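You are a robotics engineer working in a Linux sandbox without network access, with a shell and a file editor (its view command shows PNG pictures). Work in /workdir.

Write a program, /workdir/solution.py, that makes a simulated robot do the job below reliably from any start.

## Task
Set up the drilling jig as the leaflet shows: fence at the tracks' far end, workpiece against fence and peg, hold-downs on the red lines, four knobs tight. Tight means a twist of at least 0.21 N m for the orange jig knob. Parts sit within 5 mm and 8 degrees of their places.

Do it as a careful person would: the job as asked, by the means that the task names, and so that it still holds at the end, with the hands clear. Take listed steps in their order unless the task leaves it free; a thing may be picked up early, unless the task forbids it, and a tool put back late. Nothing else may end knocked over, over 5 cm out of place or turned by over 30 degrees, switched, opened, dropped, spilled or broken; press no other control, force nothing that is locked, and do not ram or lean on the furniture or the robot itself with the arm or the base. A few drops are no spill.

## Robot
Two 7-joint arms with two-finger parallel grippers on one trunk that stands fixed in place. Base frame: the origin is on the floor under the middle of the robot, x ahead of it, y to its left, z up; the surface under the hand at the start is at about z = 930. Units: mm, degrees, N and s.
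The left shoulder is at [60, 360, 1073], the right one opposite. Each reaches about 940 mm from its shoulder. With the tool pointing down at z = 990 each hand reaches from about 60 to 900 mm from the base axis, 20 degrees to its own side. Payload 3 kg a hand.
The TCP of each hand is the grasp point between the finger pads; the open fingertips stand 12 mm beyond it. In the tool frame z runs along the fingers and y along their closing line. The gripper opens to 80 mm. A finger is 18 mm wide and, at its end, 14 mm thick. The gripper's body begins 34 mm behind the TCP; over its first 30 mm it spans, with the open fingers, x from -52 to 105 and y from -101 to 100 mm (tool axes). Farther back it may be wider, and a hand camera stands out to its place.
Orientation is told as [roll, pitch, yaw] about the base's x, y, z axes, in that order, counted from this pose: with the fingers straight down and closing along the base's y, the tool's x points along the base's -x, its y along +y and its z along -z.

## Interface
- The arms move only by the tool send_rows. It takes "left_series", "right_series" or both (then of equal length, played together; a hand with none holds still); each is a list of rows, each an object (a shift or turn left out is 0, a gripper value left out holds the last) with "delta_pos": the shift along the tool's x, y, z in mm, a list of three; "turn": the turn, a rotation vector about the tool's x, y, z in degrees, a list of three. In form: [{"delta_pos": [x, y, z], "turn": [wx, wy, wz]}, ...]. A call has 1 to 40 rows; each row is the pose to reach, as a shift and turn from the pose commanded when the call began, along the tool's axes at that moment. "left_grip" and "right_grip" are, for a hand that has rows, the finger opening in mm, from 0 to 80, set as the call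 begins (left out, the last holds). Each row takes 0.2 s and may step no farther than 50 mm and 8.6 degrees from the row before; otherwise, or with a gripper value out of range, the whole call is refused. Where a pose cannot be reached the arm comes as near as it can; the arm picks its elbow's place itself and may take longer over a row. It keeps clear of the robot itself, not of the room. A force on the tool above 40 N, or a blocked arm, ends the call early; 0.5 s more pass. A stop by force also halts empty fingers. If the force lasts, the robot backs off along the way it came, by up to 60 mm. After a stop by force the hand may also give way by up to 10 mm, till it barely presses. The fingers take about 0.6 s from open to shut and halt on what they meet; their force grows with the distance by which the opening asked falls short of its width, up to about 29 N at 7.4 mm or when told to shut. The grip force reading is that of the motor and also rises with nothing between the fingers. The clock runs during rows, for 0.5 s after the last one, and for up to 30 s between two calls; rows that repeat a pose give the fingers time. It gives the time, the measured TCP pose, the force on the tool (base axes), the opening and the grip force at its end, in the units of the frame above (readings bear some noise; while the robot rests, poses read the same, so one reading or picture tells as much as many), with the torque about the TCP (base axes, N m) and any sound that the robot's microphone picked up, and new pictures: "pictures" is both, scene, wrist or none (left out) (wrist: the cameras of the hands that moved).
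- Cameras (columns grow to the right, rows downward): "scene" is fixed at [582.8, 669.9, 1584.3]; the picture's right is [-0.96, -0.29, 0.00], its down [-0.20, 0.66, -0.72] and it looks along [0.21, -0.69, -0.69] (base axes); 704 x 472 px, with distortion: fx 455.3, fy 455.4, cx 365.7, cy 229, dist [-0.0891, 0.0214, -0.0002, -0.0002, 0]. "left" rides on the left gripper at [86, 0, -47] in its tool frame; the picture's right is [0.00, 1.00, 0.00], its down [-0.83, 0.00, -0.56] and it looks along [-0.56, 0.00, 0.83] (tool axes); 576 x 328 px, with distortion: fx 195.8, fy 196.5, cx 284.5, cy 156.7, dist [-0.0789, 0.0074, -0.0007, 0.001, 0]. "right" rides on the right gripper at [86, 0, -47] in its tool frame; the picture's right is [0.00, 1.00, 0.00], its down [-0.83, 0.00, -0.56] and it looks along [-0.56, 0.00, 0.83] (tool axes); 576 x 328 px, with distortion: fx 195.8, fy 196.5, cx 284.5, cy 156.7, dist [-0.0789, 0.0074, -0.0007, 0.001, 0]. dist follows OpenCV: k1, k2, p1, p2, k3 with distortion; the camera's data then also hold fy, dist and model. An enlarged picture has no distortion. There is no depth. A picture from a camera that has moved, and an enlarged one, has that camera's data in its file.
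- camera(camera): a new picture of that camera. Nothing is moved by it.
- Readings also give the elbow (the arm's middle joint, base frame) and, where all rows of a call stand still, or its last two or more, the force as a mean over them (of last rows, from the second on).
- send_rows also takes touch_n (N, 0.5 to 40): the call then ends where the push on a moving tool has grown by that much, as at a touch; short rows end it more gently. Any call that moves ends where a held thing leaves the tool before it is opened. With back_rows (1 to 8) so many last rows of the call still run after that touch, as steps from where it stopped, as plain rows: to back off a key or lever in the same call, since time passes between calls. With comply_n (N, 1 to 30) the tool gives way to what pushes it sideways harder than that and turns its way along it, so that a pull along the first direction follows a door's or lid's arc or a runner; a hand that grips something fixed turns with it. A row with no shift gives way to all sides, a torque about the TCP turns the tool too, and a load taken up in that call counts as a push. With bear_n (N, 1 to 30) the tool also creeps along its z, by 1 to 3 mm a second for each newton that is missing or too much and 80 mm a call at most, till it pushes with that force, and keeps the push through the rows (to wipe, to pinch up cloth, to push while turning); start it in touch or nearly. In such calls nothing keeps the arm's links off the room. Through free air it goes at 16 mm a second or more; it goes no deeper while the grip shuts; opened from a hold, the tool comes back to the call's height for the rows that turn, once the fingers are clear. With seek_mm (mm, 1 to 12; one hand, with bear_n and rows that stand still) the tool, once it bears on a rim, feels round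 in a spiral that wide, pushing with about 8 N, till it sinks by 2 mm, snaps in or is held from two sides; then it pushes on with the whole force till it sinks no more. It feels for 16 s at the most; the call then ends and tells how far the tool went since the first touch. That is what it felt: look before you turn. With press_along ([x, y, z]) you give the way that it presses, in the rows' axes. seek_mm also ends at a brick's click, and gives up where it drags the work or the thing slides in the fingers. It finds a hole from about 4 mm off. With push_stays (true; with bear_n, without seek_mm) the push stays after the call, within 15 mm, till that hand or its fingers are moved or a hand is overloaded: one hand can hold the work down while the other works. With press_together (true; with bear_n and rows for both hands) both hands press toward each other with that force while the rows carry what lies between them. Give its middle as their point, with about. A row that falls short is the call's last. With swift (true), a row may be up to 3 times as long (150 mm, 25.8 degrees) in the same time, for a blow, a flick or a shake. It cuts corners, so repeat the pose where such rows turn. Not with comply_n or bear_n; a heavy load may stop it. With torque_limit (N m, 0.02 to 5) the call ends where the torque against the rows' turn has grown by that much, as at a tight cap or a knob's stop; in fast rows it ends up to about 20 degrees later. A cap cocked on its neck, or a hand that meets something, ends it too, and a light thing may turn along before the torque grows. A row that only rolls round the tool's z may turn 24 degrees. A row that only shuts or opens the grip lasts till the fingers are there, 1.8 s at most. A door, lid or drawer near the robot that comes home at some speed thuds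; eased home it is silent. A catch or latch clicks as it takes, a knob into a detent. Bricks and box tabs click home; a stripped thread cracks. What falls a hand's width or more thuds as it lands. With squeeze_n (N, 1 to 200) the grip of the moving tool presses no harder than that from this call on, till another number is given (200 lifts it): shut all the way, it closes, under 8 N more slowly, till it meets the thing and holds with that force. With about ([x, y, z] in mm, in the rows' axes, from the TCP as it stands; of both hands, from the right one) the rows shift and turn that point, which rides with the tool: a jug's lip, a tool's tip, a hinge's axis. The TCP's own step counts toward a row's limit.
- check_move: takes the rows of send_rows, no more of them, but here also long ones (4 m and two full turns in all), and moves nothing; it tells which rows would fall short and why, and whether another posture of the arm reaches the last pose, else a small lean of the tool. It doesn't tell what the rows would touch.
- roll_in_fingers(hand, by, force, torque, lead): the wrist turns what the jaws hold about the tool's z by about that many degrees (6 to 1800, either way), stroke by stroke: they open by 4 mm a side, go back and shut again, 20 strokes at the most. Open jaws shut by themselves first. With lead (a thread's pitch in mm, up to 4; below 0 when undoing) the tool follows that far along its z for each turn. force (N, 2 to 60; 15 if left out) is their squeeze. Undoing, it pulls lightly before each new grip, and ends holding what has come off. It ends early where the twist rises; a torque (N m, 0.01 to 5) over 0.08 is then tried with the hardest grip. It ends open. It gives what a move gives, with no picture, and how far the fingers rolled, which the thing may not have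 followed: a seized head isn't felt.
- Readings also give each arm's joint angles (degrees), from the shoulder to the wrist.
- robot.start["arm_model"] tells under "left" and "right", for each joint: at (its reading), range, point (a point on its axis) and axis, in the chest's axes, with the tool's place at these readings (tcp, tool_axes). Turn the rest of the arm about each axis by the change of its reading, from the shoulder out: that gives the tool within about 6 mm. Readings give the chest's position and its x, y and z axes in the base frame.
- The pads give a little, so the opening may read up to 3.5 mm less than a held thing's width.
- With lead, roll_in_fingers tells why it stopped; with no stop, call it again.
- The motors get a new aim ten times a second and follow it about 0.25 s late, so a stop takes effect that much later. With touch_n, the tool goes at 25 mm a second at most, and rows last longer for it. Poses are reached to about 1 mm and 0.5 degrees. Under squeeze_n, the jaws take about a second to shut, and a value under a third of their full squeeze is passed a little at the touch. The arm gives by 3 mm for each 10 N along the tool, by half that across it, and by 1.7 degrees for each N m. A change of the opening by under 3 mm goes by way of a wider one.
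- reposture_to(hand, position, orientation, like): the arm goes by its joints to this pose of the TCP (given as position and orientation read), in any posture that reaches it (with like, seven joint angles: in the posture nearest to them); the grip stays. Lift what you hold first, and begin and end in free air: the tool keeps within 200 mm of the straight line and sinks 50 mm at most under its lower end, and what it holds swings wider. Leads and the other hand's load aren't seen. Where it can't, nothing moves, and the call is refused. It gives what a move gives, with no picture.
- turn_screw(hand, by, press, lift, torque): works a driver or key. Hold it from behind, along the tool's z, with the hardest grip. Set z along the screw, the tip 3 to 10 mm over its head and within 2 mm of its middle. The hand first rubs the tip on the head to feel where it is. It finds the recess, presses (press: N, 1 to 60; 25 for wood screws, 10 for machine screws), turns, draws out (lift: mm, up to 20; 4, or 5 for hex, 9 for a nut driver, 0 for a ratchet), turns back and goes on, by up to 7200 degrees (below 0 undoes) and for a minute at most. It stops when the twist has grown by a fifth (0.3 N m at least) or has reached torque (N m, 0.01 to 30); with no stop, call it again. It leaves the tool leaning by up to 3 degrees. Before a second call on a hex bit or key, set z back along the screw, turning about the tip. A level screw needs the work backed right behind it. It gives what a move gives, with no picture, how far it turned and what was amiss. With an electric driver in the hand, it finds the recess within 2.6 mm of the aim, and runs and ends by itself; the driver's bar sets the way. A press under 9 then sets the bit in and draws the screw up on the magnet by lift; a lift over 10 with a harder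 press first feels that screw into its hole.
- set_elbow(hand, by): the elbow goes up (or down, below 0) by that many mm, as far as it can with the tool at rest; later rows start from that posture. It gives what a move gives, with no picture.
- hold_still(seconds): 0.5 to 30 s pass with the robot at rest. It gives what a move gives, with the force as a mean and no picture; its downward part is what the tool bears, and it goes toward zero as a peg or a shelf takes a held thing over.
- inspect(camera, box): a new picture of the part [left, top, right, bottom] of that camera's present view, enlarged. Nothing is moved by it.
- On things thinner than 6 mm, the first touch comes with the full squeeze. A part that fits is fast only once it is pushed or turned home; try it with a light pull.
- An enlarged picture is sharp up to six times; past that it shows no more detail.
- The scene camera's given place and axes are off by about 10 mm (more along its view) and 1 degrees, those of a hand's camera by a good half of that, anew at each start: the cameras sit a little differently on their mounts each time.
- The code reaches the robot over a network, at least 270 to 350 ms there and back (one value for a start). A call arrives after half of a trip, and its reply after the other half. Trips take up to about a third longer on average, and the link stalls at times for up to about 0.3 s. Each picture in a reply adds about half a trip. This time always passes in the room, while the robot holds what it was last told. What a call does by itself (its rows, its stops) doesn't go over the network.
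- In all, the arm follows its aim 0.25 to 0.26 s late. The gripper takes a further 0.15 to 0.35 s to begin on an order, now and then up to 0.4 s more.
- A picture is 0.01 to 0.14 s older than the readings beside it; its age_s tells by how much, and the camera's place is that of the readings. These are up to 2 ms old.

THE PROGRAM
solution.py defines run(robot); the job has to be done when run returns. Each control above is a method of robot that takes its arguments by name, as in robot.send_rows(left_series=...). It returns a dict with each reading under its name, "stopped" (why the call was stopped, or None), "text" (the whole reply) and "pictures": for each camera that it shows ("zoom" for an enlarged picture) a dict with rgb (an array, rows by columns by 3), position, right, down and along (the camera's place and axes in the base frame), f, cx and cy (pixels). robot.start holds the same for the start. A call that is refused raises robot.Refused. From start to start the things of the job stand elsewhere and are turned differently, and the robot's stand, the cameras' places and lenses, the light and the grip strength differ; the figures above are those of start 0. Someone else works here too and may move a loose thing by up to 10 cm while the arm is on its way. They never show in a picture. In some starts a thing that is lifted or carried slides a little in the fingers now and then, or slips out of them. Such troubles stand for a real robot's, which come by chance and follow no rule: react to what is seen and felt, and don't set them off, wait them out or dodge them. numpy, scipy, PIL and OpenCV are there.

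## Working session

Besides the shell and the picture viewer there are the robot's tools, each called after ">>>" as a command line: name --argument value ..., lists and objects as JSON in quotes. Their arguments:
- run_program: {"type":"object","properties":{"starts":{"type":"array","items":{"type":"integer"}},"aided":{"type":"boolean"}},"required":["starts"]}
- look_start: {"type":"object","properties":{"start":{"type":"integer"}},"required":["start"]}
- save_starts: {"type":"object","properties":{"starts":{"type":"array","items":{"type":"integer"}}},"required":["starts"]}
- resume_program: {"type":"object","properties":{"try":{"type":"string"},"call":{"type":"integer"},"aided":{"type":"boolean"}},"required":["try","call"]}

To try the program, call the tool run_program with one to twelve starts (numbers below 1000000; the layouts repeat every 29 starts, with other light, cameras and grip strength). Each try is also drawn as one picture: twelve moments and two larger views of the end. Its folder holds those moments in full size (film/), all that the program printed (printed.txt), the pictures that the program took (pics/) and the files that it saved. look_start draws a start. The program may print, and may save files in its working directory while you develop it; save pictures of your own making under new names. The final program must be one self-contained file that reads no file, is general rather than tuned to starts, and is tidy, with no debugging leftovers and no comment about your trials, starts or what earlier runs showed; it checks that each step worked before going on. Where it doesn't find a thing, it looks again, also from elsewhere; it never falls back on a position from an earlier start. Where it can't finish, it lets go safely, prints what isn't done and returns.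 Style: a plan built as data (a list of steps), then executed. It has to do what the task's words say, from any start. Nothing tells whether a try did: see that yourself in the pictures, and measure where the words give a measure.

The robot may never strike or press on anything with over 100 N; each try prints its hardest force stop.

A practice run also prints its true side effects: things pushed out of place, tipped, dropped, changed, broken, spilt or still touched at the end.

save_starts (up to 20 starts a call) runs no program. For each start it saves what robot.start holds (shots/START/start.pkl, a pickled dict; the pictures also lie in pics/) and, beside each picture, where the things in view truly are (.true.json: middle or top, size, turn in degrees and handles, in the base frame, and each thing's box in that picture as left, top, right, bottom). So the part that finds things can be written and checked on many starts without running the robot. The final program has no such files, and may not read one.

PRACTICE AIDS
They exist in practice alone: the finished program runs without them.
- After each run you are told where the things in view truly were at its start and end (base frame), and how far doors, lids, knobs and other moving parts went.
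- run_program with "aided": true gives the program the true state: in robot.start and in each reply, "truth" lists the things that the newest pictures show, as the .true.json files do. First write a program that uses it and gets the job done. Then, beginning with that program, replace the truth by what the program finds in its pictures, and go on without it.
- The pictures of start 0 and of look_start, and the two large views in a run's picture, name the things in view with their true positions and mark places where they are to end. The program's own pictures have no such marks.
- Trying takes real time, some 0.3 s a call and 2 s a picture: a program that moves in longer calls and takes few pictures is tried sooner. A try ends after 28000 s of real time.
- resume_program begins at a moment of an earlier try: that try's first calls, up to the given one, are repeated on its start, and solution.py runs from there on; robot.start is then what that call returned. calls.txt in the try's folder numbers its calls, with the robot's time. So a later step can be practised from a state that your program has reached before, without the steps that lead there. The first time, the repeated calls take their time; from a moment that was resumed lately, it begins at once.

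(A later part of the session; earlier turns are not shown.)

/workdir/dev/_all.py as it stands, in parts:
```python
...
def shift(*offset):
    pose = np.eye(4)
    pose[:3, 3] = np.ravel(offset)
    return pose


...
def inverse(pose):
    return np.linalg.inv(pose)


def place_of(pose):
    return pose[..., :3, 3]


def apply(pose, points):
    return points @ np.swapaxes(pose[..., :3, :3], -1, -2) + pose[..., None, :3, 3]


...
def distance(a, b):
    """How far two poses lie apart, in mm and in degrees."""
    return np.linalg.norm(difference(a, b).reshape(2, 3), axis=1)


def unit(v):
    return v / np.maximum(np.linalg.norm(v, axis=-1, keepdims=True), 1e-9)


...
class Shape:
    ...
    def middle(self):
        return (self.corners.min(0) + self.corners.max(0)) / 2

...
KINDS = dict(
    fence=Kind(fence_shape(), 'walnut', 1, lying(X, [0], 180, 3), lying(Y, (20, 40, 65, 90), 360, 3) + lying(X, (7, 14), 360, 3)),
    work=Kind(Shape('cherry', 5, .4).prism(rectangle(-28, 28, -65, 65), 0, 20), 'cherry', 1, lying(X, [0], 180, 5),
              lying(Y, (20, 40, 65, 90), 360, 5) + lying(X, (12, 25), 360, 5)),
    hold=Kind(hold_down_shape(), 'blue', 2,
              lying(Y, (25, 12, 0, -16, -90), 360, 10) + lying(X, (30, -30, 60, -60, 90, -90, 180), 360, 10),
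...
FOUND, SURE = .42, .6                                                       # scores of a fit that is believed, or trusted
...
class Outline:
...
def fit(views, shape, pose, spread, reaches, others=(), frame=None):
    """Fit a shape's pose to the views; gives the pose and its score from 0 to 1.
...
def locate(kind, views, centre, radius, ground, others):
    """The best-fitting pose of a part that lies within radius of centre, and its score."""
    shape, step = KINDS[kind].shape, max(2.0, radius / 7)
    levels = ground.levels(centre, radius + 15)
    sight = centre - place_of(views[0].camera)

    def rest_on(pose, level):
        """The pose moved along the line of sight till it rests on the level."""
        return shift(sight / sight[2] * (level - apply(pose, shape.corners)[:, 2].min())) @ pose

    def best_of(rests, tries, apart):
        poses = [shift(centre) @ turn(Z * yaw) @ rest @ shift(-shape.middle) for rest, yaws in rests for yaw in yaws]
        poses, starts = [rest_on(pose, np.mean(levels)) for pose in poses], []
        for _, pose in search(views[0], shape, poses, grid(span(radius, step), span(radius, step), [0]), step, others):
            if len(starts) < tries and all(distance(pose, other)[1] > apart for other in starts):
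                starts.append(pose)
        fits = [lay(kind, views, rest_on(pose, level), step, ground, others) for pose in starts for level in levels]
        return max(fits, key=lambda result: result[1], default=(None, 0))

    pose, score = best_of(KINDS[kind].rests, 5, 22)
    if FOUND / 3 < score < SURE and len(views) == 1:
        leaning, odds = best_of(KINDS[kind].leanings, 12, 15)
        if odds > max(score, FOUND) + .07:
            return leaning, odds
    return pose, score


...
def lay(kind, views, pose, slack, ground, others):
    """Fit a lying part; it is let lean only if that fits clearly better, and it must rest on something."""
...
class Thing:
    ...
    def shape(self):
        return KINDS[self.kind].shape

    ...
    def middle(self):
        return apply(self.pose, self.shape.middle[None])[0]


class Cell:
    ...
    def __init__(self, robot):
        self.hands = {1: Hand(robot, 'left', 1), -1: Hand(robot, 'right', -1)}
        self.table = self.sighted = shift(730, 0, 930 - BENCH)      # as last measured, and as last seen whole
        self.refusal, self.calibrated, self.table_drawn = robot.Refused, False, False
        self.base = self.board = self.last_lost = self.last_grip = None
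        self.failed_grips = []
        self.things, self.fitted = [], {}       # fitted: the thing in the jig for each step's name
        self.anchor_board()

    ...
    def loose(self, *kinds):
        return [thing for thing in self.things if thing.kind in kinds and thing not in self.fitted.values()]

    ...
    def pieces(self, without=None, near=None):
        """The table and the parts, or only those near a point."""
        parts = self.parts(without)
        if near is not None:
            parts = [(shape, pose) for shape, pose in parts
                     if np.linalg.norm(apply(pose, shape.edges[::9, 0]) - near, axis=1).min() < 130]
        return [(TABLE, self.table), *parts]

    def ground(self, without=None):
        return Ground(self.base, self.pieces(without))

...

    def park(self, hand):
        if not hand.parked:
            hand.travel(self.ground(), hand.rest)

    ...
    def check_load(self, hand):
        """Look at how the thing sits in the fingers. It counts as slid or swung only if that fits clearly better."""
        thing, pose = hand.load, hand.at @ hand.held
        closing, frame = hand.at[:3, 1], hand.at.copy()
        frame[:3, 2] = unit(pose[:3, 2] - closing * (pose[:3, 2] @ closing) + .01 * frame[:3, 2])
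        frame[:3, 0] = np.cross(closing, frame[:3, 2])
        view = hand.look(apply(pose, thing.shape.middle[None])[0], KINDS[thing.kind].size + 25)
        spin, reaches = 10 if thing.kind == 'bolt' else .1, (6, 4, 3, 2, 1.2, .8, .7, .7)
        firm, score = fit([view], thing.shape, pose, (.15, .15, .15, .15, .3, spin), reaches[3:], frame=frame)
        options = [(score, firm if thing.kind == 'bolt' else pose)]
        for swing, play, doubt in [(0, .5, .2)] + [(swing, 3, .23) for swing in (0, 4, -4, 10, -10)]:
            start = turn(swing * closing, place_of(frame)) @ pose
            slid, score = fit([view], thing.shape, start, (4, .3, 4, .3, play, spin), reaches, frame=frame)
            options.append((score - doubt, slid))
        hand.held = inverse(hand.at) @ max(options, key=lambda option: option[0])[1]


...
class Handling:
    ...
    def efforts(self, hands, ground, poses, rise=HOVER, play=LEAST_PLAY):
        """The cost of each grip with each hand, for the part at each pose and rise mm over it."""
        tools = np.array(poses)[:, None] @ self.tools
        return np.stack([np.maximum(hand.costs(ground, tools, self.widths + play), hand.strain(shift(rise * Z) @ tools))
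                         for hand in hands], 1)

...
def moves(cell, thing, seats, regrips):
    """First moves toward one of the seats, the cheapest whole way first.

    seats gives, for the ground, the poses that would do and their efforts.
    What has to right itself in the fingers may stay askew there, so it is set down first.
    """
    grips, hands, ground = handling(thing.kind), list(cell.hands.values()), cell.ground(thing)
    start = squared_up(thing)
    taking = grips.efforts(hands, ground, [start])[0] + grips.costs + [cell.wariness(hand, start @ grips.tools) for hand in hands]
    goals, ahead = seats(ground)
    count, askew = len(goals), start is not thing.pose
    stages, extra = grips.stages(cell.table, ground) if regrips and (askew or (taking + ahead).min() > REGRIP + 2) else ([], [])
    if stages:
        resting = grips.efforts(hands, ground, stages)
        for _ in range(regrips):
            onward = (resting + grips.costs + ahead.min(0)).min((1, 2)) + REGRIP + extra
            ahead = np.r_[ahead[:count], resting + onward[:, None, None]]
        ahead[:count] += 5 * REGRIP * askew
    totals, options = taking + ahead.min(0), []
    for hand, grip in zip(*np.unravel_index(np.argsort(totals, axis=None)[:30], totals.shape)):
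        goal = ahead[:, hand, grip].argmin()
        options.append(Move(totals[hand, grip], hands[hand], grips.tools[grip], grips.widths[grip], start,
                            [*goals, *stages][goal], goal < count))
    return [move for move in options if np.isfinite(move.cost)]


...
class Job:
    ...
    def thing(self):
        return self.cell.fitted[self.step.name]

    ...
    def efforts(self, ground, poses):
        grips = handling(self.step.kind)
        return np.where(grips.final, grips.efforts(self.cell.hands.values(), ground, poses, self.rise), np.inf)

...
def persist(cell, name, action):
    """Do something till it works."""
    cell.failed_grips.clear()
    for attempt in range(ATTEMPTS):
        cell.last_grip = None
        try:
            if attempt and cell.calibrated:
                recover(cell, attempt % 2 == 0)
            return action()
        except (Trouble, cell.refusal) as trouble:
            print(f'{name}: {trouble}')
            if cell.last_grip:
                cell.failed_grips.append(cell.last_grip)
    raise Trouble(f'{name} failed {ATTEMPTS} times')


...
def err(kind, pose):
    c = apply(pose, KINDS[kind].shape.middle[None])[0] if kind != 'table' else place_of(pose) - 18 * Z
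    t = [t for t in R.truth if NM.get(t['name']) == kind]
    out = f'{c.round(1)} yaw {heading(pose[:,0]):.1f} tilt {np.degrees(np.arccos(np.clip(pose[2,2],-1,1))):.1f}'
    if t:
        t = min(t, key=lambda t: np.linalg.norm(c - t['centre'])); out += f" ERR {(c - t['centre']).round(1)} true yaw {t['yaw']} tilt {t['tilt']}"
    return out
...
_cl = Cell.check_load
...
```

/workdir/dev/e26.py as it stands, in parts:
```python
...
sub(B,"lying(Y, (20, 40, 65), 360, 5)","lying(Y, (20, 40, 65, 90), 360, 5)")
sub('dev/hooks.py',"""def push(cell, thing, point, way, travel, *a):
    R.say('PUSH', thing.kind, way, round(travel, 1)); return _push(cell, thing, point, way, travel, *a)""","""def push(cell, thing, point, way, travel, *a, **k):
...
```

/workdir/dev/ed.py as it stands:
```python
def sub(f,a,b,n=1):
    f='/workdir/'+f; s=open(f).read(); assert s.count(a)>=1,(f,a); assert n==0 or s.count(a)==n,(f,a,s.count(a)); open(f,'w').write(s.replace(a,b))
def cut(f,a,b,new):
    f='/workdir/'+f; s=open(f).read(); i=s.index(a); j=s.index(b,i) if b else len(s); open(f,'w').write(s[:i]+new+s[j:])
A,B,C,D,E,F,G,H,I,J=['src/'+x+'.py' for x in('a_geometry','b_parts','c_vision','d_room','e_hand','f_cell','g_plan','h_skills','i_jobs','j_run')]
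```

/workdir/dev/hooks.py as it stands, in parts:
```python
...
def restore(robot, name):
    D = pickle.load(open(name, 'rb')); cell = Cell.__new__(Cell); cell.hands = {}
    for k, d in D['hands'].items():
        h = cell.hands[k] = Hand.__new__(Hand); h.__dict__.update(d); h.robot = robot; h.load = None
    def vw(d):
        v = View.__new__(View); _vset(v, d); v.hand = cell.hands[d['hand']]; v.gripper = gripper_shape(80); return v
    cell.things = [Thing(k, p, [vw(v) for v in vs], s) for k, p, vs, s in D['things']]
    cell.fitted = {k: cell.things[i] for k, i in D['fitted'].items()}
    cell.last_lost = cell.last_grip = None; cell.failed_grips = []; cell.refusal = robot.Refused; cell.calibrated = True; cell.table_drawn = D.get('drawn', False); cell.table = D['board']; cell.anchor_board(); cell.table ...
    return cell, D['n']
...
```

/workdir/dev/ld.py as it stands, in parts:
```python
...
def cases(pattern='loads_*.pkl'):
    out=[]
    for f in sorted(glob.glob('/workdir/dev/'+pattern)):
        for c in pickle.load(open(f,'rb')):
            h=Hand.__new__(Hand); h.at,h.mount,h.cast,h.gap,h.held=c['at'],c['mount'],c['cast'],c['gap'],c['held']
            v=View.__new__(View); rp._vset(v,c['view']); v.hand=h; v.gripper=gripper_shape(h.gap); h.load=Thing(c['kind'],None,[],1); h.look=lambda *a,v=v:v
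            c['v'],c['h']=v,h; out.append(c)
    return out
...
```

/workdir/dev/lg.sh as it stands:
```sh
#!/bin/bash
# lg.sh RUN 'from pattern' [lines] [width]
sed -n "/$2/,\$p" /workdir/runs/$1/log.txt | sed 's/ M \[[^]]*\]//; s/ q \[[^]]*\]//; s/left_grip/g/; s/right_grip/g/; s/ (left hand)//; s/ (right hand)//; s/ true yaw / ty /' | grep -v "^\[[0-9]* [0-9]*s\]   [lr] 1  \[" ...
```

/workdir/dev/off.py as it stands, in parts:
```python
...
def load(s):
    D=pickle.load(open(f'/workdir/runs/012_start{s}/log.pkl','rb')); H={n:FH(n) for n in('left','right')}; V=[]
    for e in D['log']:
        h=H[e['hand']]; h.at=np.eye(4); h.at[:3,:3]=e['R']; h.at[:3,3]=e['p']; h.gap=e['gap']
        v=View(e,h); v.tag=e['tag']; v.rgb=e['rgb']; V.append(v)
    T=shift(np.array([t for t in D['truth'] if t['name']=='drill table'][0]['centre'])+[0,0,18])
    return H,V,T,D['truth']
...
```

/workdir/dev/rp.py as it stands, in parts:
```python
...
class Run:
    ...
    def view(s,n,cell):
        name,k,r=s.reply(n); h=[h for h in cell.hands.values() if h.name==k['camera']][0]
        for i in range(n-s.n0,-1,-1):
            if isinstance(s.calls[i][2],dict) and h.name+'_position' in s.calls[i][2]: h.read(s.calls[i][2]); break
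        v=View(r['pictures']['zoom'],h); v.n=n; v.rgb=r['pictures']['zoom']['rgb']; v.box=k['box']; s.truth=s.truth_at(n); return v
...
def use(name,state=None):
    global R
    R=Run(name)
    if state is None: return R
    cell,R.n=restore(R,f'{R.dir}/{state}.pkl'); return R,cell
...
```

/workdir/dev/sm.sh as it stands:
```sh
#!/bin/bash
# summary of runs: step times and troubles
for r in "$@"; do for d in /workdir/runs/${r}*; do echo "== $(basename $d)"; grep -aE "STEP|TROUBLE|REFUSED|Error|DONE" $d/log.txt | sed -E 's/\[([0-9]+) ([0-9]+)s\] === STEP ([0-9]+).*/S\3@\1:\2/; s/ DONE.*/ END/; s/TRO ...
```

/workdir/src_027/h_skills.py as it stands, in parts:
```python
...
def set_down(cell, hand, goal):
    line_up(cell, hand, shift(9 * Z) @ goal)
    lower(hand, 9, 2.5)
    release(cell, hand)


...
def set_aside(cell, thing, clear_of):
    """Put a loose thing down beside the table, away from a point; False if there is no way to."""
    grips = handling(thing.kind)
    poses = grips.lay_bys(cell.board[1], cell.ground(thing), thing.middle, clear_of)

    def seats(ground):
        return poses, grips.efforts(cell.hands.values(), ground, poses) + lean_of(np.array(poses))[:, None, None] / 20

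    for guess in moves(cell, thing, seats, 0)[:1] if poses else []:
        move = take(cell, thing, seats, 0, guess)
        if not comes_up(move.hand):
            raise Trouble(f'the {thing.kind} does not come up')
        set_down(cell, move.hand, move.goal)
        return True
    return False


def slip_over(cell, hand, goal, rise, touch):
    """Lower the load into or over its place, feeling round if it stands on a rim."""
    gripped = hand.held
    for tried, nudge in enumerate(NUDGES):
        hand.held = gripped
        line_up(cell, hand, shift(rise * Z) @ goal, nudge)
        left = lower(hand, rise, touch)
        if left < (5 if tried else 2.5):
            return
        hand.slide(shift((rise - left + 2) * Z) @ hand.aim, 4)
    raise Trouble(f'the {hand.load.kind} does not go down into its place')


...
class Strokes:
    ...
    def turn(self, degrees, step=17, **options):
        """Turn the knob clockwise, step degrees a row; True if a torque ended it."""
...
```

```bash
cd /workdir && cat > /tmp/p2.py <<'EOF'
import sys; sys.path.insert(0,'/workdir/dev')
from ed import *
# used stages
sub(F,"        self.failed_grips = []\n","        self.failed_grips, self.used_stages = [], []\n")
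sub(F,"""    def park(self, hand):
""","""    def repetition(self, stage):
        \"\"\"What a resting pose costs for being like those that the part has had in this step.\"\"\"
        return 6 * sum(distance(stage, used)[0] < 30 and abs(stage[2, 2] - used[2, 2]) < .1 for used in self.used_stages)

    def park(self, hand):
""")
sub(G,"""        resting = grips.efforts(hands, ground, stages)
""","""        resting, extra = grips.efforts(hands, ground, stages), extra + [cell.repetition(stage) for stage in stages]
""")
sub(I,"""            set_down(cell, move.hand, move.goal)
            move = next(""","""            set_down(cell, move.hand, move.goal)
            cell.used_stages.append(move.goal)
            move = next(""")
sub(J,"    cell.failed_grips.clear()\n","    cell.failed_grips, cell.used_stages = [], []\n")
sub('dev/hooks.py',"cell.failed_grips = [];","cell.failed_grips = []; cell.used_stages = [];")
# sagged load
cut(F,"        for swing, play, doubt in [(0, .5, .2)]","        hand.held = inverse(hand.at) @ max(","""        swung = [(turn(swing * closing, place_of(frame)), 3, reaches, .23) for swing in (0, 4, -4, 10, -10)]
        sunk = [(shift(sag * unit(closing * closing[2] - Z)), .5, reaches[2:], .2) for sag in (4, 8)]
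        for start, play, steps, doubt in [(np.eye(4), .5, reaches, .2), *swung, *sunk]:
            slid, score = fit([view], thing.shape, start @ pose, (4, .3, 4, .3, play, spin), steps, frame=frame)
            options.append((score - doubt, slid))
""")
sub(H,"if left < (5 if tried else 2.5):","if left < min(2.5 + 2.5 * tried, rise / 2):")
# upright bolt
sub(C,"""    pose, score = best_of(KINDS[kind].rests, 5, 22)
""","""    pose, score = best_of(KINDS[kind].rests, 5, 22)
    if kind == 'bolt' and score > FOUND / 3 and pose[2, 2] > .9:    # its shank fits at any yaw of the head
        spun = [lay(kind, views, pose @ turn(yaw * Z), step, ground, others) for yaw in range(30, 180, 30)]
        pose, score = max([(pose, score), *spun], key=lambda result: result[1])
""")
EOF
python3 /tmp/p2.py && grep -n "def slip_over" -A12 src/h_skills.py; ls dev; dev/lg.sh 027_start161 'STEP' 2000 | grep -aE "locate bolt|STEP|TROUBLE" | sed -n 1,60p
```

```text
117:def slip_over(cell, hand, goal, rise, touch):
118-    """Lower the load into or over its place, feeling round if it stands on a rim."""
119-    gripped = hand.held
120-    for tried, nudge in enumerate(NUDGES):
121-        hand.held = gripped
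122-        line_up(cell, hand, shift(rise * Z) @ goal, nudge)
123-        left = lower(hand, rise, touch)
124-        if left < min(2.5 + 2.5 * tried, rise / 2):
125-            return
126-        hand.slide(shift((rise - left + 2) * Z) @ hand.aim, 4)
127-    raise Trouble(f'the {hand.load.kind} does not go down into its place')
128-
129-
_all.py
build.py
cal0.npy
cal0.py
cal1.py
cal2.py
cal3.py
e26.py
ed.py
fin.py
fing.py
gather.py
hooks.py
hs.py
k1.py
k10.py
k11.py
k11b.py
k12.py
k13.py
k14.py
k15.py
k2.py
k3.py
k4.py
k5.py
k6.py
k7.py
k8.py
k9.py
k9b.py
ld.py
lg.sh
lib0.py
loads_a.pkl
loads_b.pkl
ls.py
mont.py
mounts.pkl
mounts_fix.pkl
off.py
p1.py
p2.py
p3.py
p4.py
res_bolt.pkl
res_fence.pkl
res_hold.pkl
res_knob.pkl
res_peg.pkl
res_work.pkl
rp.py
sm.sh
t1.py
t10.py
t11.py
t12.py
t13.py
t14.py
t15.py
t16.py
t17.py
t18.py
t19.py
t2.py
t20.py
t21.py
t22.py
t23.py
t24.py
t25.py
t26.py
t27.py
t3.py
t30.py
t31.py
t32.pkl
t32.py
t33.py
t34.py
t35.py
t36.py
t37.py
t38.py
t4.py
t5.py
t6.py
t7.py
t8.py
t9.py
tails
tri.py
truth.py
tx.py
[149 238s] === STEP 0 parts behind the table
[149 238s] === STEP 1 stop peg
[179 311s] === STEP 2 left fence bolt
[185 325s] locate bolt [185] 0.65 [613.4 100.8 966.1] yaw 138.2 tilt 0.0 ERR [ 0.4 -0.2 -0.9] ty 43.0 tilt 0
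[185 325s] locate bolt [185, 80] 0.73 [613.3 100.7 966.1] yaw 134.9 tilt 0.0 ERR [ 0.3 -0.3 -0.9] ty 43.0 tilt 0
[219 398s] === STEP 3 right fence bolt
[225 411s] locate bolt [225] 0.63 [576.5 428.7 954. ] yaw 147.6 tilt 0.0 ERR [ 0.5 -0.3 -1. ] ty 57.0 tilt 0
[225 411s] locate bolt [225, 85] 0.67 [576.3 429.1 954. ] yaw 148.3 tilt 0.0 ERR [ 0.3  0.1 -1. ] ty 57.0 tilt 0
[265 493s] === STEP 4 table within reach
[288 538s] === STEP 5 parts still behind the table
[288 538s] === STEP 6 fence
[323 604s] === STEP 7 right fence knob
[438 857s] === STEP 8 left fence knob
[519 1050s] === STEP 9 table back in its place
[540 1085s] === STEP 10 left clamp bolt
[546 1096s] locate bolt [546] 0.90 [937.1 358.  966. ] yaw 54.7 tilt 0.0 ERR [ 0.1 -0.  -1. ] ty 145.0 tilt 0
[546 1096s] locate bolt [546, 91] 0.74 [937.1 357.8 966. ] yaw 54.9 tilt 0.0 ERR [ 0.1 -0.2 -1. ] ty 145.0 tilt 0
[578 1157s] === STEP 11 right clamp bolt
[584 1173s] locate bolt [584] 0.72 [666.3 510.  938.4] yaw -87.2 tilt 101.0 ERR [ 0.3 -1.   0.4] ty 3.0 tilt 101
[584 1173s] locate bolt [584, 86] 0.63 [666.1 510.2 938.4] yaw -87.1 tilt 101.0 ERR [ 0.1 -0.8  0.4] ty 3.0 tilt 101
[605 1217s] locate bolt [605] 0.46 [ 657.1  130.  1002. ] yaw 9.8 tilt 0.0 ERR [ 0.1 -0.  -1. ] ty -150.0 tilt 0
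[647 1281s] TROUBLE the bolt does not enter the track
[683 1372s] locate bolt [683] 0.24 [ 776.4 -127.3  969.2] yaw -3.4 tilt 98.0 ERR [ -67.6 -116.3  -23.8] ty 87.0 tilt 0
[684 1372s] locate bolt [684] 0.27 [ 839.9 -136.9  971.3] yaw -164.3 tilt 101.0 ERR [  -4.1 -125.9  -21.7] ty 87.0 tilt 0
[705 1433s] locate bolt [705] 0.24 [363.6  11.5 938.4] yaw 78.1 tilt 101.0 ERR [-294.4 -118.5  -64.6] ty -144.0 tilt 0
[736 1517s] locate bolt [736] 0.06 [720.3 -69.6 985.2] yaw 107.1 tilt 98.0 ERR [-123.7  -58.6   -7.8] ty 87.0 tilt 0
[737 1517s] locate bolt [737] 0.05 [822.2 -69.3 950.3] yaw 177.5 tilt 101.0 ERR [-21.8 -58.3 -42.7] ty 87.0 tilt 0
[738 1517s] locate bolt [738] 0.24 [ 742.8 -151.9  986. ] yaw 45.1 tilt 0.0 ERR [-101.2 -140.9   -7. ] ty 87.0 tilt 0
[739 1517s] locate bolt [739] 0.13 [ 779.1 -101.1  970.4] yaw 88.4 tilt 101.0 ERR [-64.9 -90.1 -22.6] ty 87.0 tilt 0
[751 1554s] locate bolt [751] 0.25 [ 351.8 -270.2  937.2] yaw -8.8 tilt 98.0 ERR [-306.2 -400.2  -65.8] ty -144.0 tilt 0
[773 1600s] locate bolt [773] 0.06 [ 654.4  122.1 1002. ] yaw 54.1 tilt 0.0 ERR [-3.6 -7.9 -1. ] ty -144.0 tilt 0
[775 1600s] locate bolt [775] 0.50 [ 657.5  129.2 1002. ] yaw 59.5 tilt 0.5 ERR [-0.5 -0.8 -1. ] ty -144.0 tilt 0
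[775 1600s] TROUBLE the bolt is no longer where it lay
[893 1866s] locate bolt [893] 0.36 [ 651.3  126.7 1002. ] yaw 171.7 tilt 0.0 ERR [-6.7 -3.3 -1. ] ty -144.0 tilt 0
[895 1866s] locate bolt [895] 0.40 [ 659.  130. 1002.] yaw 60.1 tilt 0.0 ERR [ 1. -0. -1.] ty -144.0 tilt 0
[895 1866s] TROUBLE the bolt is no longer where it lay
[899 1878s] locate bolt [899] 0.32 [638.3 111.7 986.4] yaw 35.5 tilt 101.0 ERR [-19.7 -18.3 -16.6] ty -144.0 tilt 0
[906 1897s] locate bolt [906] 0.30 [613.1 148.3 954. ] yaw 134.4 tilt 0.0 ERR [-44.9  18.3 -49. ] ty -144.0 tilt 0
[923 1935s] locate bolt [923] 0.50 [ 777.3 -124.   970.4] yaw 85.2 tilt 101.0 ERR [ -66.7 -113.   -22.6] ty 87.0 tilt 0
[930 1954s] locate bolt [930] 0.37 [663.4 139.8 999.9] yaw 50.5 tilt 1.5 ERR [ 5.4  9.8 -3.1] ty -144.0 tilt 0
[931 1954s] locate bolt [931] 0.79 [ 657.8  129.2 1002. ] yaw 124.4 tilt 0.0 ERR [-0.2 -0.8 -1. ] ty -144.0 tilt 0
[948 1999s] locate bolt [948] 0.25 [363.5  11.2 938.4] yaw 78.2 tilt 101.0 ERR [-294.5 -118.8  -64.6] ty -144.0 tilt 0
[966 2037s] locate bolt [966] 0.19 [684.8 -89.6 969.2] yaw 90.0 tilt 98.0 ERR [-159.2  -78.6  -23.8] ty 87.0 tilt 0
[977 2069s] locate bolt [977] 0.06 [700.8 -66.7 950.4] yaw -176.6 tilt 101.0 ERR [-143.2  -55.7  -42.6] ty 87.0 tilt 0
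[978 2069s] locate bolt [978] 0.17 [792.8 -71.  949.1] yaw 92.3 tilt 98.0 ERR [-51.2 -60.  -43.9] ty 87.0 tilt 0
[979 2069s] locate bolt [979] 0.13 [768.9 -95.  949.1] yaw -2.7 tilt 98.0 ERR [-75.1 -84.  -43.9] ty 87.0 tilt 0
[999 2117s] locate bolt [999] 0.25 [ 364.2 -243.8  938.4] yaw 77.9 tilt 101.0 ERR [-293.8 -373.8  -64.6] ty -144.0 tilt 0
[1011 2142s] locate bolt [1011] 0.31 [ 651.9  126.1 1002. ] yaw 41.3 tilt 0.0 ERR [-6.1 -3.9 -1. ] ty -144.0 tilt 0
[1013 2142s] locate bolt [1013] 0.10 [658.4 113.9 966.1] yaw 71.8 tilt 0.0 ERR [  0.4 -16.1 -36.9] ty -144.0 tilt 0
[1013 2142s] TROUBLE the bolt is no longer where it lay
[1031 2174s] locate bolt [1031] 0.24 [640.7 139.4 985.2] yaw -70.5 tilt 98.0 ERR [-17.3   9.4 -17.8] ty -144.0 tilt 0
[1037 2191s] locate bolt [1037] 0.36 [607.9 151.3 954. ] yaw 142.5 tilt 0.0 ERR [-50.1  21.3 -49. ] ty -144.0 tilt 0
[1055 2230s] locate bolt [1055] 0.28 [ 776.8 -127.5  969.2] yaw -3.5 tilt 98.0 ERR [ -67.2 -116.5  -23.8] ty 87.0 tilt 0
[1056 2230s] locate bolt [1056] 0.28 [ 832.8 -128.2  949.1] yaw 92.5 tilt 98.0 ERR [ -11.2 -117.2  -43.9] ty 87.0 tilt 0
[1057 2230s] locate bolt [1057] 0.26 [ 815.5 -104.   970.1] yaw 1.5 tilt 98.0 ERR [-28.5 -93.  -22.9] ty 87.0 tilt 0
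[1058 2230s] locate bolt [1058] 0.20 [768.9 -80.  970.4] yaw -170.1 tilt 101.0 ERR [-75.1 -69.  -22.6] ty 87.0 tilt 0
[1064 2256s] locate bolt [1064] 0.78 [ 657.8  129.6 1002. ] yaw 125.9 tilt 0.0 ERR [-0.2 -0.4 -1. ] ty -144.0 tilt 0
[1080 2299s] locate bolt [1080] 0.24 [353.1 -20.  938.4] yaw 77.9 tilt 101.0 ERR [-304.9 -150.   -64.6] ty -144.0 tilt 0
[1108 2366s] locate bolt [1108] 0.16 [698.1 -78.1 966. ] yaw 171.4 tilt 0.0 ERR [-145.9  -67.1  -27. ] ty 87.0 tilt 0
[1109 2366s] locate bolt [1109] 0.16 [808.5 -95.7 950.3] yaw 88.4 tilt 101.0 ERR [-35.5 -84.7 -42.7] ty 87.0 tilt 0
```

```bash
cd /workdir && python3 - <<'EOF'
import sys; sys.path.insert(0,'/workdir/dev')
from ed import *
sub(H,"if left < min(2.5 + 2.5 * tried, rise / 2):","if left < min(2.5 + 2.5 * tried, 12):")
EOF
cat > dev/t39.py <<'EOF'
import rp,sys,time
from rp import *
r,cell=use('027_start161','state11'); r.quiet=True
b=[t for t in cell.loose('bolt')]
for t in b: cell.things.remove(t)
for n in (605,773,775,893,895,931,1011,1013,1064):
    v=r.view(n,cell); c=np.array([657.5,130,1002.]); t0=time.time()
    p,s=locate('bolt',[v],c,13.7,cell.ground(),cell.pieces(near=c)); print(n,f'{s:.2f}',err('bolt',p) if p is not None else None,round(time.time()-t0,1))
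EOF
cd dev && python3 t39.py; python3 rp.py 027_start161 3 605 775 895 931 1011 1013
```

```text
605 0.61 [ 657.2  130.8 1003.5] yaw -61.1 tilt 0.1 ERR [0.2 0.8 0.5] true yaw -150.0 tilt 0 0.7
773 0.69 [ 657.4  129.2 1002. ] yaw 123.0 tilt 0.0 ERR [-0.6 -0.8 -1. ] true yaw -144.0 tilt 0 0.7
775 0.74 [ 657.4  129.2 1002. ] yaw 127.9 tilt 0.0 ERR [-0.6 -0.8 -1. ] true yaw -144.0 tilt 0 0.7
893 0.66 [ 657.5  129.3 1002.6] yaw 126.2 tilt 0.3 ERR [-0.5 -0.7 -0.4] true yaw -144.0 tilt 0 0.6
895 0.67 [ 658.1  129.6 1002. ] yaw 129.3 tilt 0.0 ERR [ 0.1 -0.4 -1. ] true yaw -144.0 tilt 0 0.6
931 0.63 [ 657.4  129.  1001.7] yaw 141.7 tilt 0.2 ERR [-0.6 -1.  -1.3] true yaw -144.0 tilt 0 0.8
1011 0.70 [ 658.3  129.8 1002. ] yaw 126.9 tilt 0.0 ERR [ 0.3 -0.2 -1. ] true yaw -144.0 tilt 0 0.7
1013 0.69 [ 658.2  129.6 1002. ] yaw 128.8 tilt 0.0 ERR [ 0.2 -0.4 -1. ] true yaw -144.0 tilt 0 0.7
1064 0.77 [ 657.5  129.4 1001.4] yaw 125.2 tilt 0.2 ERR [-0.5 -0.6 -1.6] true yaw -144.0 tilt 0 0.8
```

View /workdir/pics/a.png

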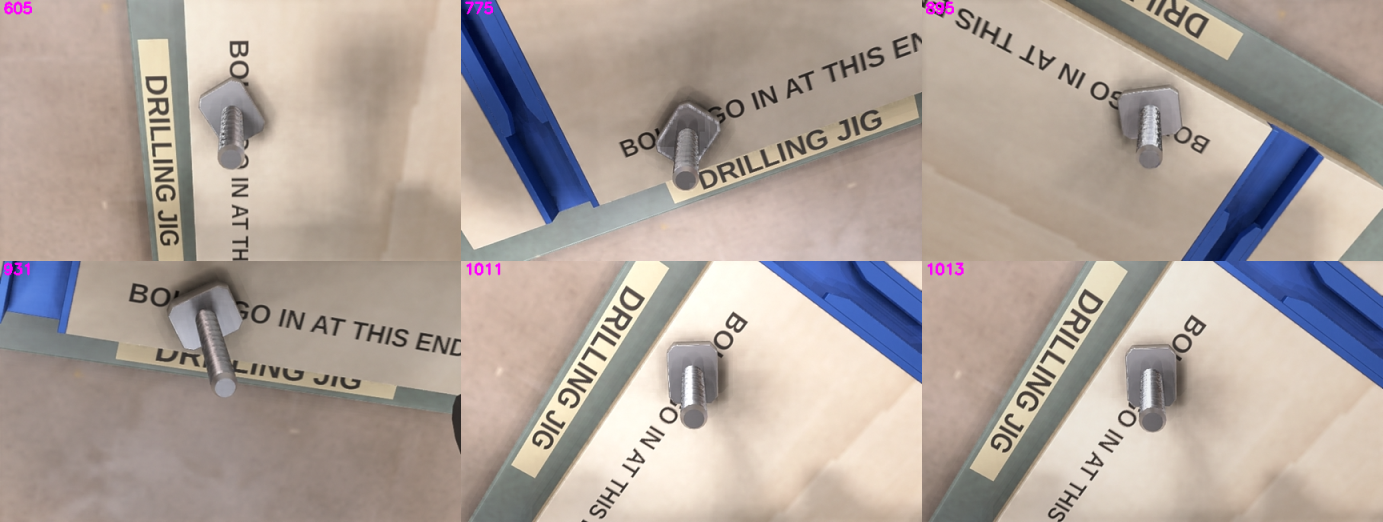

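```bash
cd /workdir && python3 - <<'EOF'
import sys; sys.path.insert(0,'/workdir/dev')
from ed import *
sub(C,"for yaw in range(30, 180, 30)]","for yaw in range(15, 180, 15)]")
EOF
cd dev && python3 t39.py; cat t37.py; ls -la /tmp/l1.pkl /tmp/l2.pkl
```

```text
605 0.71 [ 657.1  130.3 1002. ] yaw -61.0 tilt 0.0 ERR [ 0.1  0.3 -1. ] true yaw -150.0 tilt 0 0.9
773 0.74 [ 657.4  129.1 1002. ] yaw 128.6 tilt 0.0 ERR [-0.6 -0.9 -1. ] true yaw -144.0 tilt 0 1.0
775 0.74 [ 657.5  129.2 1002. ] yaw -53.7 tilt 0.0 ERR [-0.5 -0.8 -1. ] true yaw -144.0 tilt 0 0.9
893 0.75 [ 657.5  129.3 1002.6] yaw 126.8 tilt 0.3 ERR [-0.5 -0.7 -0.4] true yaw -144.0 tilt 0 0.8
895 0.67 [ 658.1  129.6 1002. ] yaw 129.3 tilt 0.0 ERR [ 0.1 -0.4 -1. ] true yaw -144.0 tilt 0 0.9
931 0.73 [ 657.6  129.1 1001.8] yaw 128.5 tilt 0.2 ERR [-0.4 -0.9 -1.2] true yaw -144.0 tilt 0 0.9
1011 0.70 [ 658.3  129.8 1002. ] yaw 126.9 tilt 0.0 ERR [ 0.3 -0.2 -1. ] true yaw -144.0 tilt 0 0.8
1013 0.69 [ 658.2  129.9 1002. ] yaw -54.2 tilt 0.0 ERR [ 0.2 -0.1 -1. ] true yaw -144.0 tilt 0 0.9
1064 0.77 [ 657.5  129.4 1001.4] yaw 125.2 tilt 0.2 ERR [-0.5 -0.6 -1.6] true yaw -144.0 tilt 0 1.0
"""record all check_load inputs of the hold steps by replay"""
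import rp,sys,time
from rp import *
class Stop(Exception): pass
out=[]
orig=Cell.check_load
def cl(c,h):
    before=h.held.copy(); orig(c,h)
    tr=[t for t in rp.R.truth if NM.get(t['name'])==h.load.kind]
    m=apply(h.at@before,h.load.shape.middle[None])[0]
    t=min(tr,key=lambda t:np.linalg.norm(m-t['centre'])) if tr else None
    out.append(dict(run=run,n=rp.R.n,kind=h.load.kind,before=before,after=h.held.copy(),true=t,k=k))
Cell.check_load=cl
for spec in sys.argv[2:]:
    run,k=spec.split(':'); k=int(k)
    r,cell=use(run,f'state{k}'); r.quiet=True
    try: PLAN[k].job(cell,PLAN[k]).do()
    except Exception as e: print(spec,type(e).__name__,e)
pickle.dump(out,open(sys.argv[1],'wb')); print(len(out))
-rw-r--r-- 1 agent agent 18340 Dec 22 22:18 /tmp/l1.pkl
-rw-r--r-- 1 agent agent  9579 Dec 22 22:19 /tmp/l2.pkl
```

```bash
cd /workdir/dev && cat > t40.py <<'EOF'
import rp,sys,time
from rp import *
D=sum((pickle.load(open(f,'rb')) for f in ('/tmp/l1.pkl','/tmp/l2.pkl')),[]); runs={}
for d in D:
    key=(d['run'],d['k'])
    cnt=runs.setdefault(key,[0]); cnt[0]+=1
    if cnt[0]>3 or d['true'] is None: continue
    r,cell=use(d['run'],f"state{d['k']}"); r.quiet=True; view=r.view(d['n'],cell); hand=view.hand; shape=KINDS[d['kind']].shape
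    hand.look=lambda *a:view; hand.load=Thing(d['kind'],None,[],0); hand.held=d['before']
    rp._cl(cell,hand)
    e=lambda p:(apply(hand.at@p,shape.middle[None])[0]-d['true']['centre']).round(1)
    print(d['run'][9:],d['n'],d['kind'],e(d['after']),e(hand.held),'CHANGED' if np.abs(e(d['after'])-e(hand.held)).max()>.3 else '')
EOF
python3 t40.py
```

```text
171 767 hold [-0.2  0.5  8. ] [0. 1. 0.] CHANGED
171 774 hold [ 0.2 -0.   6.7] [ 0.4  0.5 -0.6] CHANGED
171 781 hold [-0.4 -0.2  7.3] [-0.2  0.4  0.1] CHANGED
167 767 hold [ 0.7 -0.6  9.6] [ 0.7 -0.6  9.6] 
167 772 hold [ 0.5 -2.1  8. ] [ 0.5 -2.1  8. ] 
167 779 hold [ 0.7 -1.8  8. ] [0.6 0.3 0.6] CHANGED
161 1267 hold [-0.8 -0.8  0.2] [-0.8 -0.8  0.2] 
161 1289 hold [ 0.5  0.2 -0.1] [ 0.5  0.2 -0.1] 
170 694 hold [-0.5 -0.1  1. ] [-0.5 -0.1  1. ] 
151 701 hold [ 0.2 -0.5  1.3] [ 0.2 -0.5  1.3] 
154 929 hold [0.5 0.2 0.8] [0.5 0.2 0.8] 
147 732 hold [-0.7  1.   0.3] [-0.7  1.   0.3] 
147 703 hold [0.3 0.1 0.1] [0.3 0.1 0.1] 
167 319 fence [-0.7  0.4  0.4] [-0.7  0.4  0.4] 
171 283 fence [0.1 0.7 0.2] [0.1 0.7 0.2] 
171 650 work [ 0.6 -0.2  1. ] [ 0.6 -0.2  1. ] 
167 641 work [0.4 0.8 0.2] [0.4 0.8 0.2] 
171 711 hold [-0.4  0.7  0.2] [-0.4  0.7  0.2] 
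171 735 hold [ 0.  -0.1 -0.5] [ 0.  -0.1 -0.5] 
167 709 hold [0.3 0.6 0.2] [0.3 0.6 0.2] 
167 734 hold [ 0.2 -0.   0.7] [ 0.2 -0.   0.7] 
168 842 hold [ 0.3  0.  -0.5] [ 0.3  0.  -0.5] 
168 866 hold [-0.5 -0.8  0.5] [-0.5 -0.8  0.5] 
168 899 hold [0.1 0.5 1.1] [0.1 0.5 1.1] 
171 162 peg [ 0.3 -0.1  0.6] [ 0.3 -0.1  0.6] 
167 172 peg [-0.  -0.1 -0. ] [-0.  -0.1 -0. ] 
171 190 bolt [-0.2  0.3 -0.2] [-0.2  0.3 -0.2] 
167 198 bolt [ 0.5  0.2 -0.2] [ 0.5  0.2 -0.2] 
171 230 bolt [ 0.1 -0.3 -0.2] [ 0.1 -0.3 -0.2] 
167 241 bolt [ 0.6 -0.2  0.5] [ 0.6 -0.2  0.5] 
171 551 bolt [ 0.8 -0.4 -0. ] [ 0.8 -0.4 -0. ] 
167 604 bolt [-0.2 -0.3 -0.6] [-0.2 -0.3 -0.6] 
171 899 knob [-0.1 -0.1  0.1] [-0.1 -0.1  0.1] 
167 989 knob [0.2 0.4 0.7] [0.2 0.4 0.7] 
167 1012 knob [-0.5  0.2 -0.8] [-0.5  0.2 -0.8] 
```

```bash
cd /workdir && dev/sm.sh 027 | sed -E 's/S[0-9]+@[0-9]+:[0-9]+ (S[0-9]+@[0-9]+:[0-9]+ )+(S[0-9]+@[0-9]+:[0-9]+ )/\2/g' | cut -c1-420
```

```text
== 027_start119
S8@385:735 [398 769s] ! the knob has been moved [493 950s] ! the knob is no longer where it lay S16@980:1927 [1090 2172s] END 
== 027_start124
S16@924:1793 [1073 2129s] END 
== 027_start129
S11@586:1132 [599 1153s] ! the bolt is no longer where it lay [696 1342s] ! the bolt is no longer where it lay S16@1053:2031 [1141 2209s] END 
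== 027_start147
S8@367:703 [386 739s] ! the knob slipped out of the fingers S12@633:1239 [671 1299s] ! there is no room to push the work S16@812:1590 [893 1772s] END 
== 027_start150
S16@794:1582 [912 1861s] ! the knob does not come to lie as needed [1063 2237s] ! the knob does not come to lie as needed [1204 2590s] ! the knob does not come to lie as needed [1350 2980s] ! the knob does not come to lie as needed [1511 3358s] ! the knob does not come to lie as needed     if s.clock > LIMIT: raise RuntimeError('dev time limit') RuntimeError: dev time limit [1618 3602s] END 
== 027_start151
S16@780:1595 [859 1771s] END 
== 027_start154
S7@328:579 [340 606s] ! the knob has been moved S8@514:966 [524 990s] ! the knob is no longer where it lay S16@1011:1948 [1098 2138s] END 
== 027_start161
S11@578:1157 [647 1281s] ! the bolt does not enter the track [775 1600s] ! the bolt is no longer where it lay [895 1866s] ! the bolt is no longer where it lay [1013 2142s] ! the bolt is no longer where it lay S14@1298:2762 [1318 2848s] ! no hand gets at it S15@1376:2989 S16@1487:3237 [1589 3462s] END 
== 027_start167
S14@745:1431 [842 1598s] ! the hold does not go down into its place S15@878:1666 S16@961:1852 [1071 2096s] END 
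== 027_start168
S0@146:222 S1@146:222 [154 257s] ! no hand gets at it S16@978:1964 [1059 2144s] END 
== 027_start170
S16@777:1536 [924 1859s] END 
== 027_start171
S14@747:1483 [845 1651s] ! the hold does not go down into its place S15@882:1720 S16@962:1900 [1048 2086s] END 
```

```bash
cd /workdir && dev/lg.sh 027_start147 'STEP 12' 300 170 | grep -avE "^\[[0-9]+ [0-9]+s\]    " | grep -av "^\[[0-9]* [0-9]*s\]   [lr] " | head -40
```

```text
[633 1239s] === STEP 12 workpiece
[636 1243s] refit 636 [709.6 -60.4 959.9] yaw -0.4 tilt 0.0 ERR [-0.4  0.6 -0.1] ty -90.0 tilt 0
[639 1248s] locate work [639] 0.86 [ 654.6 -269.4  951.8] yaw 90.0 tilt 0.0 ERR [-0.4 -0.4 -0.2] ty 0.0 tilt 0
[639 1248s] locate work [639, 56] 0.80 [ 654.8 -269.4  951.8] yaw 90.1 tilt 0.0 ERR [-0.2 -0.4 -0.2] ty 0.0 tilt 0
[639 1248s] relocate True work 0.86 [ 654.8 -269.4  951.8] yaw 90.1 tilt 0.0 ERR [-0.2 -0.4 -0.2] ty 0.0 tilt 0
[640 1248s] PICK work right cost 3.4 lean 0>0 final True tcp [ 0. 30. 20.]
[643 1253s] confirm work [ 654.3 -269.1  951.8] yaw 90.0 tilt 0.0 ERR [-0.7 -0.1 -0.2] ty 0.0 tilt 0
[648 1265s] load before work [ 708.4  -62.7 1001.2] yaw 179.3 tilt 0.6 ERR [ 0.4 -0.7  0.2] ty 89.0 tilt 0
[649 1265s] load work slid [ 0. -0. -0. -0.  0. -0.] [ 708.4  -62.7 1001.2] yaw 179.3 tilt 0.6 ERR [ 0.4 -0.7  0.2] ty 89.0 tilt 0
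[653 1272s] lower left -0.4
[654 1274s] released
[659 1278s] refit 659 [710.  -61.1 959.9] yaw -0.4 tilt 0.0 ERR [ 0.  -0.1 -0.1] ty -90.0 tilt 0
[659 1278s] measure True work 658 0.85 [707.9 -62.8 987.9] yaw 179.7 tilt 0.0 ERR [-0.1 -0.8 -0.1] ty 90.0 tilt 0 rel [-2.14 -1.77  0.  ]
[659 1278s] PUSH work [ 1.   -0.01 -0.  ] 34.4
[671 1299s] refit 671 [709.6 -60.6 959.9] yaw -0.3 tilt 0.0 ERR [-0.4  0.4 -0.1] ty -90.0 tilt 0
[671 1299s] measure True work 670 0.80 [741.6 -61.7 987.9] yaw 179.7 tilt 0.0 ERR [-0.4  0.3 -0.1] ty 90.0 tilt 0 rel [32.02 -0.93  0.01]
[671 1299s] PUSH work [0.01 1.   0.  ] 1.2
[671 1299s] TROUBLE there is no room to push the work
[675 1303s] refit 675 [709.6 -60.9 959.9] yaw -0.3 tilt 0.0 ERR [-0.4  0.1 -0.1] ty -90.0 tilt 0
[675 1303s] measure True work 674 0.74 [741.9 -62.1 987.9] yaw 179.6 tilt 0.0 ERR [-0.1 -0.1 -0.1] ty 90.0 tilt 0 rel [32.27 -0.98  0.01]
[675 1303s] PUSH work [0. 1. 0.] 1.3
[686 1325s] refit 686 [710.  -60.2 959.9] yaw -0.2 tilt 0.0 ERR [ 0.   0.8 -0.1] ty -90.0 tilt 0
[686 1325s] measure True work 685 0.59 [741.8 -59.4 987.9] yaw 179.8 tilt 0.0 ERR [-0.2  0.6 -0.1] ty 90.0 tilt 0 rel [31.83  0.91  0.01]
[686 1325s] === STEP 13 left hold-down
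[690 1333s] refit 690 [710.2 -60.7 959.9] yaw -0.2 tilt 0.0 ERR [ 0.2  0.3 -0.1] ty -90.0 tilt 0
[690 1333s] measure True bolt 689 0.75 [728.6  39.5 991.4] yaw -140.0 tilt 0.0 ERR [-0.4  0.5 -0.6] ty 90.0 tilt 0 rel [ 17.98 100.31 -10.5 ]
[693 1340s] locate hold [693] 0.73 [ 533.8 -336.   942.1] yaw -13.6 tilt 8.9 ERR [-0.2  1.  -0.9] ty 166.0 tilt 6
[693 1340s] locate hold [693, 68] 0.73 [ 533.4 -337.1  942.2] yaw -13.8 tilt 6.8 ERR [-0.6 -0.1 -0.8] ty 166.0 tilt 6
[693 1340s] relocate True hold 0.73 [ 533.4 -337.1  942.2] yaw -13.8 tilt 6.8 ERR [-0.6 -0.1 -0.8] ty 166.0 tilt 6
[694 1340s] PICK hold right cost 4.0 lean 17>10 final True tcp [-8.78  0.   32.69]
[697 1349s] confirm hold [ 533.4 -337.3  942.2] yaw -13.7 tilt 6.8 ERR [-0.6 -0.3 -0.8] ty 166.0 tilt 6
[702 1361s] load before hold [ 728.3   31.1 1023.1] yaw -90.1 tilt 0.0 ERR [ 0.3  0.1 -0.9] ty 90.0 tilt 1
[703 1361s] load hold slid [-0.  0. -0. -0. -0. -0.] [ 728.3   31.1 1023.1] yaw -90.1 tilt 0.0 ERR [0.3 0.1 0.1] ty 90.0 tilt 1
[707 1371s] lower left -0.1
[709 1375s] released
[714 1380s] refit 714 [709.7 -61.1 959.9] yaw -0.3 tilt 0.0 ERR [-0.3 -0.1 -0.1] ty -90.0 tilt 0
[714 1380s] measure True hold 713 0.74 [730.8  30.3 993.9] yaw -90.2 tilt 0.0 ERR [-0.2  0.3 -0.1] ty 90.0 tilt 0 rel [ 20.5  100.43   0.  ]
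[714 1380s] === STEP 14 right hold-down
[718 1386s] refit 718 [709.9 -61.3 959.9] yaw -0.3 tilt 0.0 ERR [-0.1 -0.3 -0.1] ty -90.0 tilt 0
[718 1386s] measure True bolt 717 0.76 [ 729.4 -161.2  991.4] yaw -12.5 tilt 0.0 ERR [-0.6 -0.2 -0.6] ty -90.0 tilt 0 rel [ 20.01 -99.85 -10.5 ]
```

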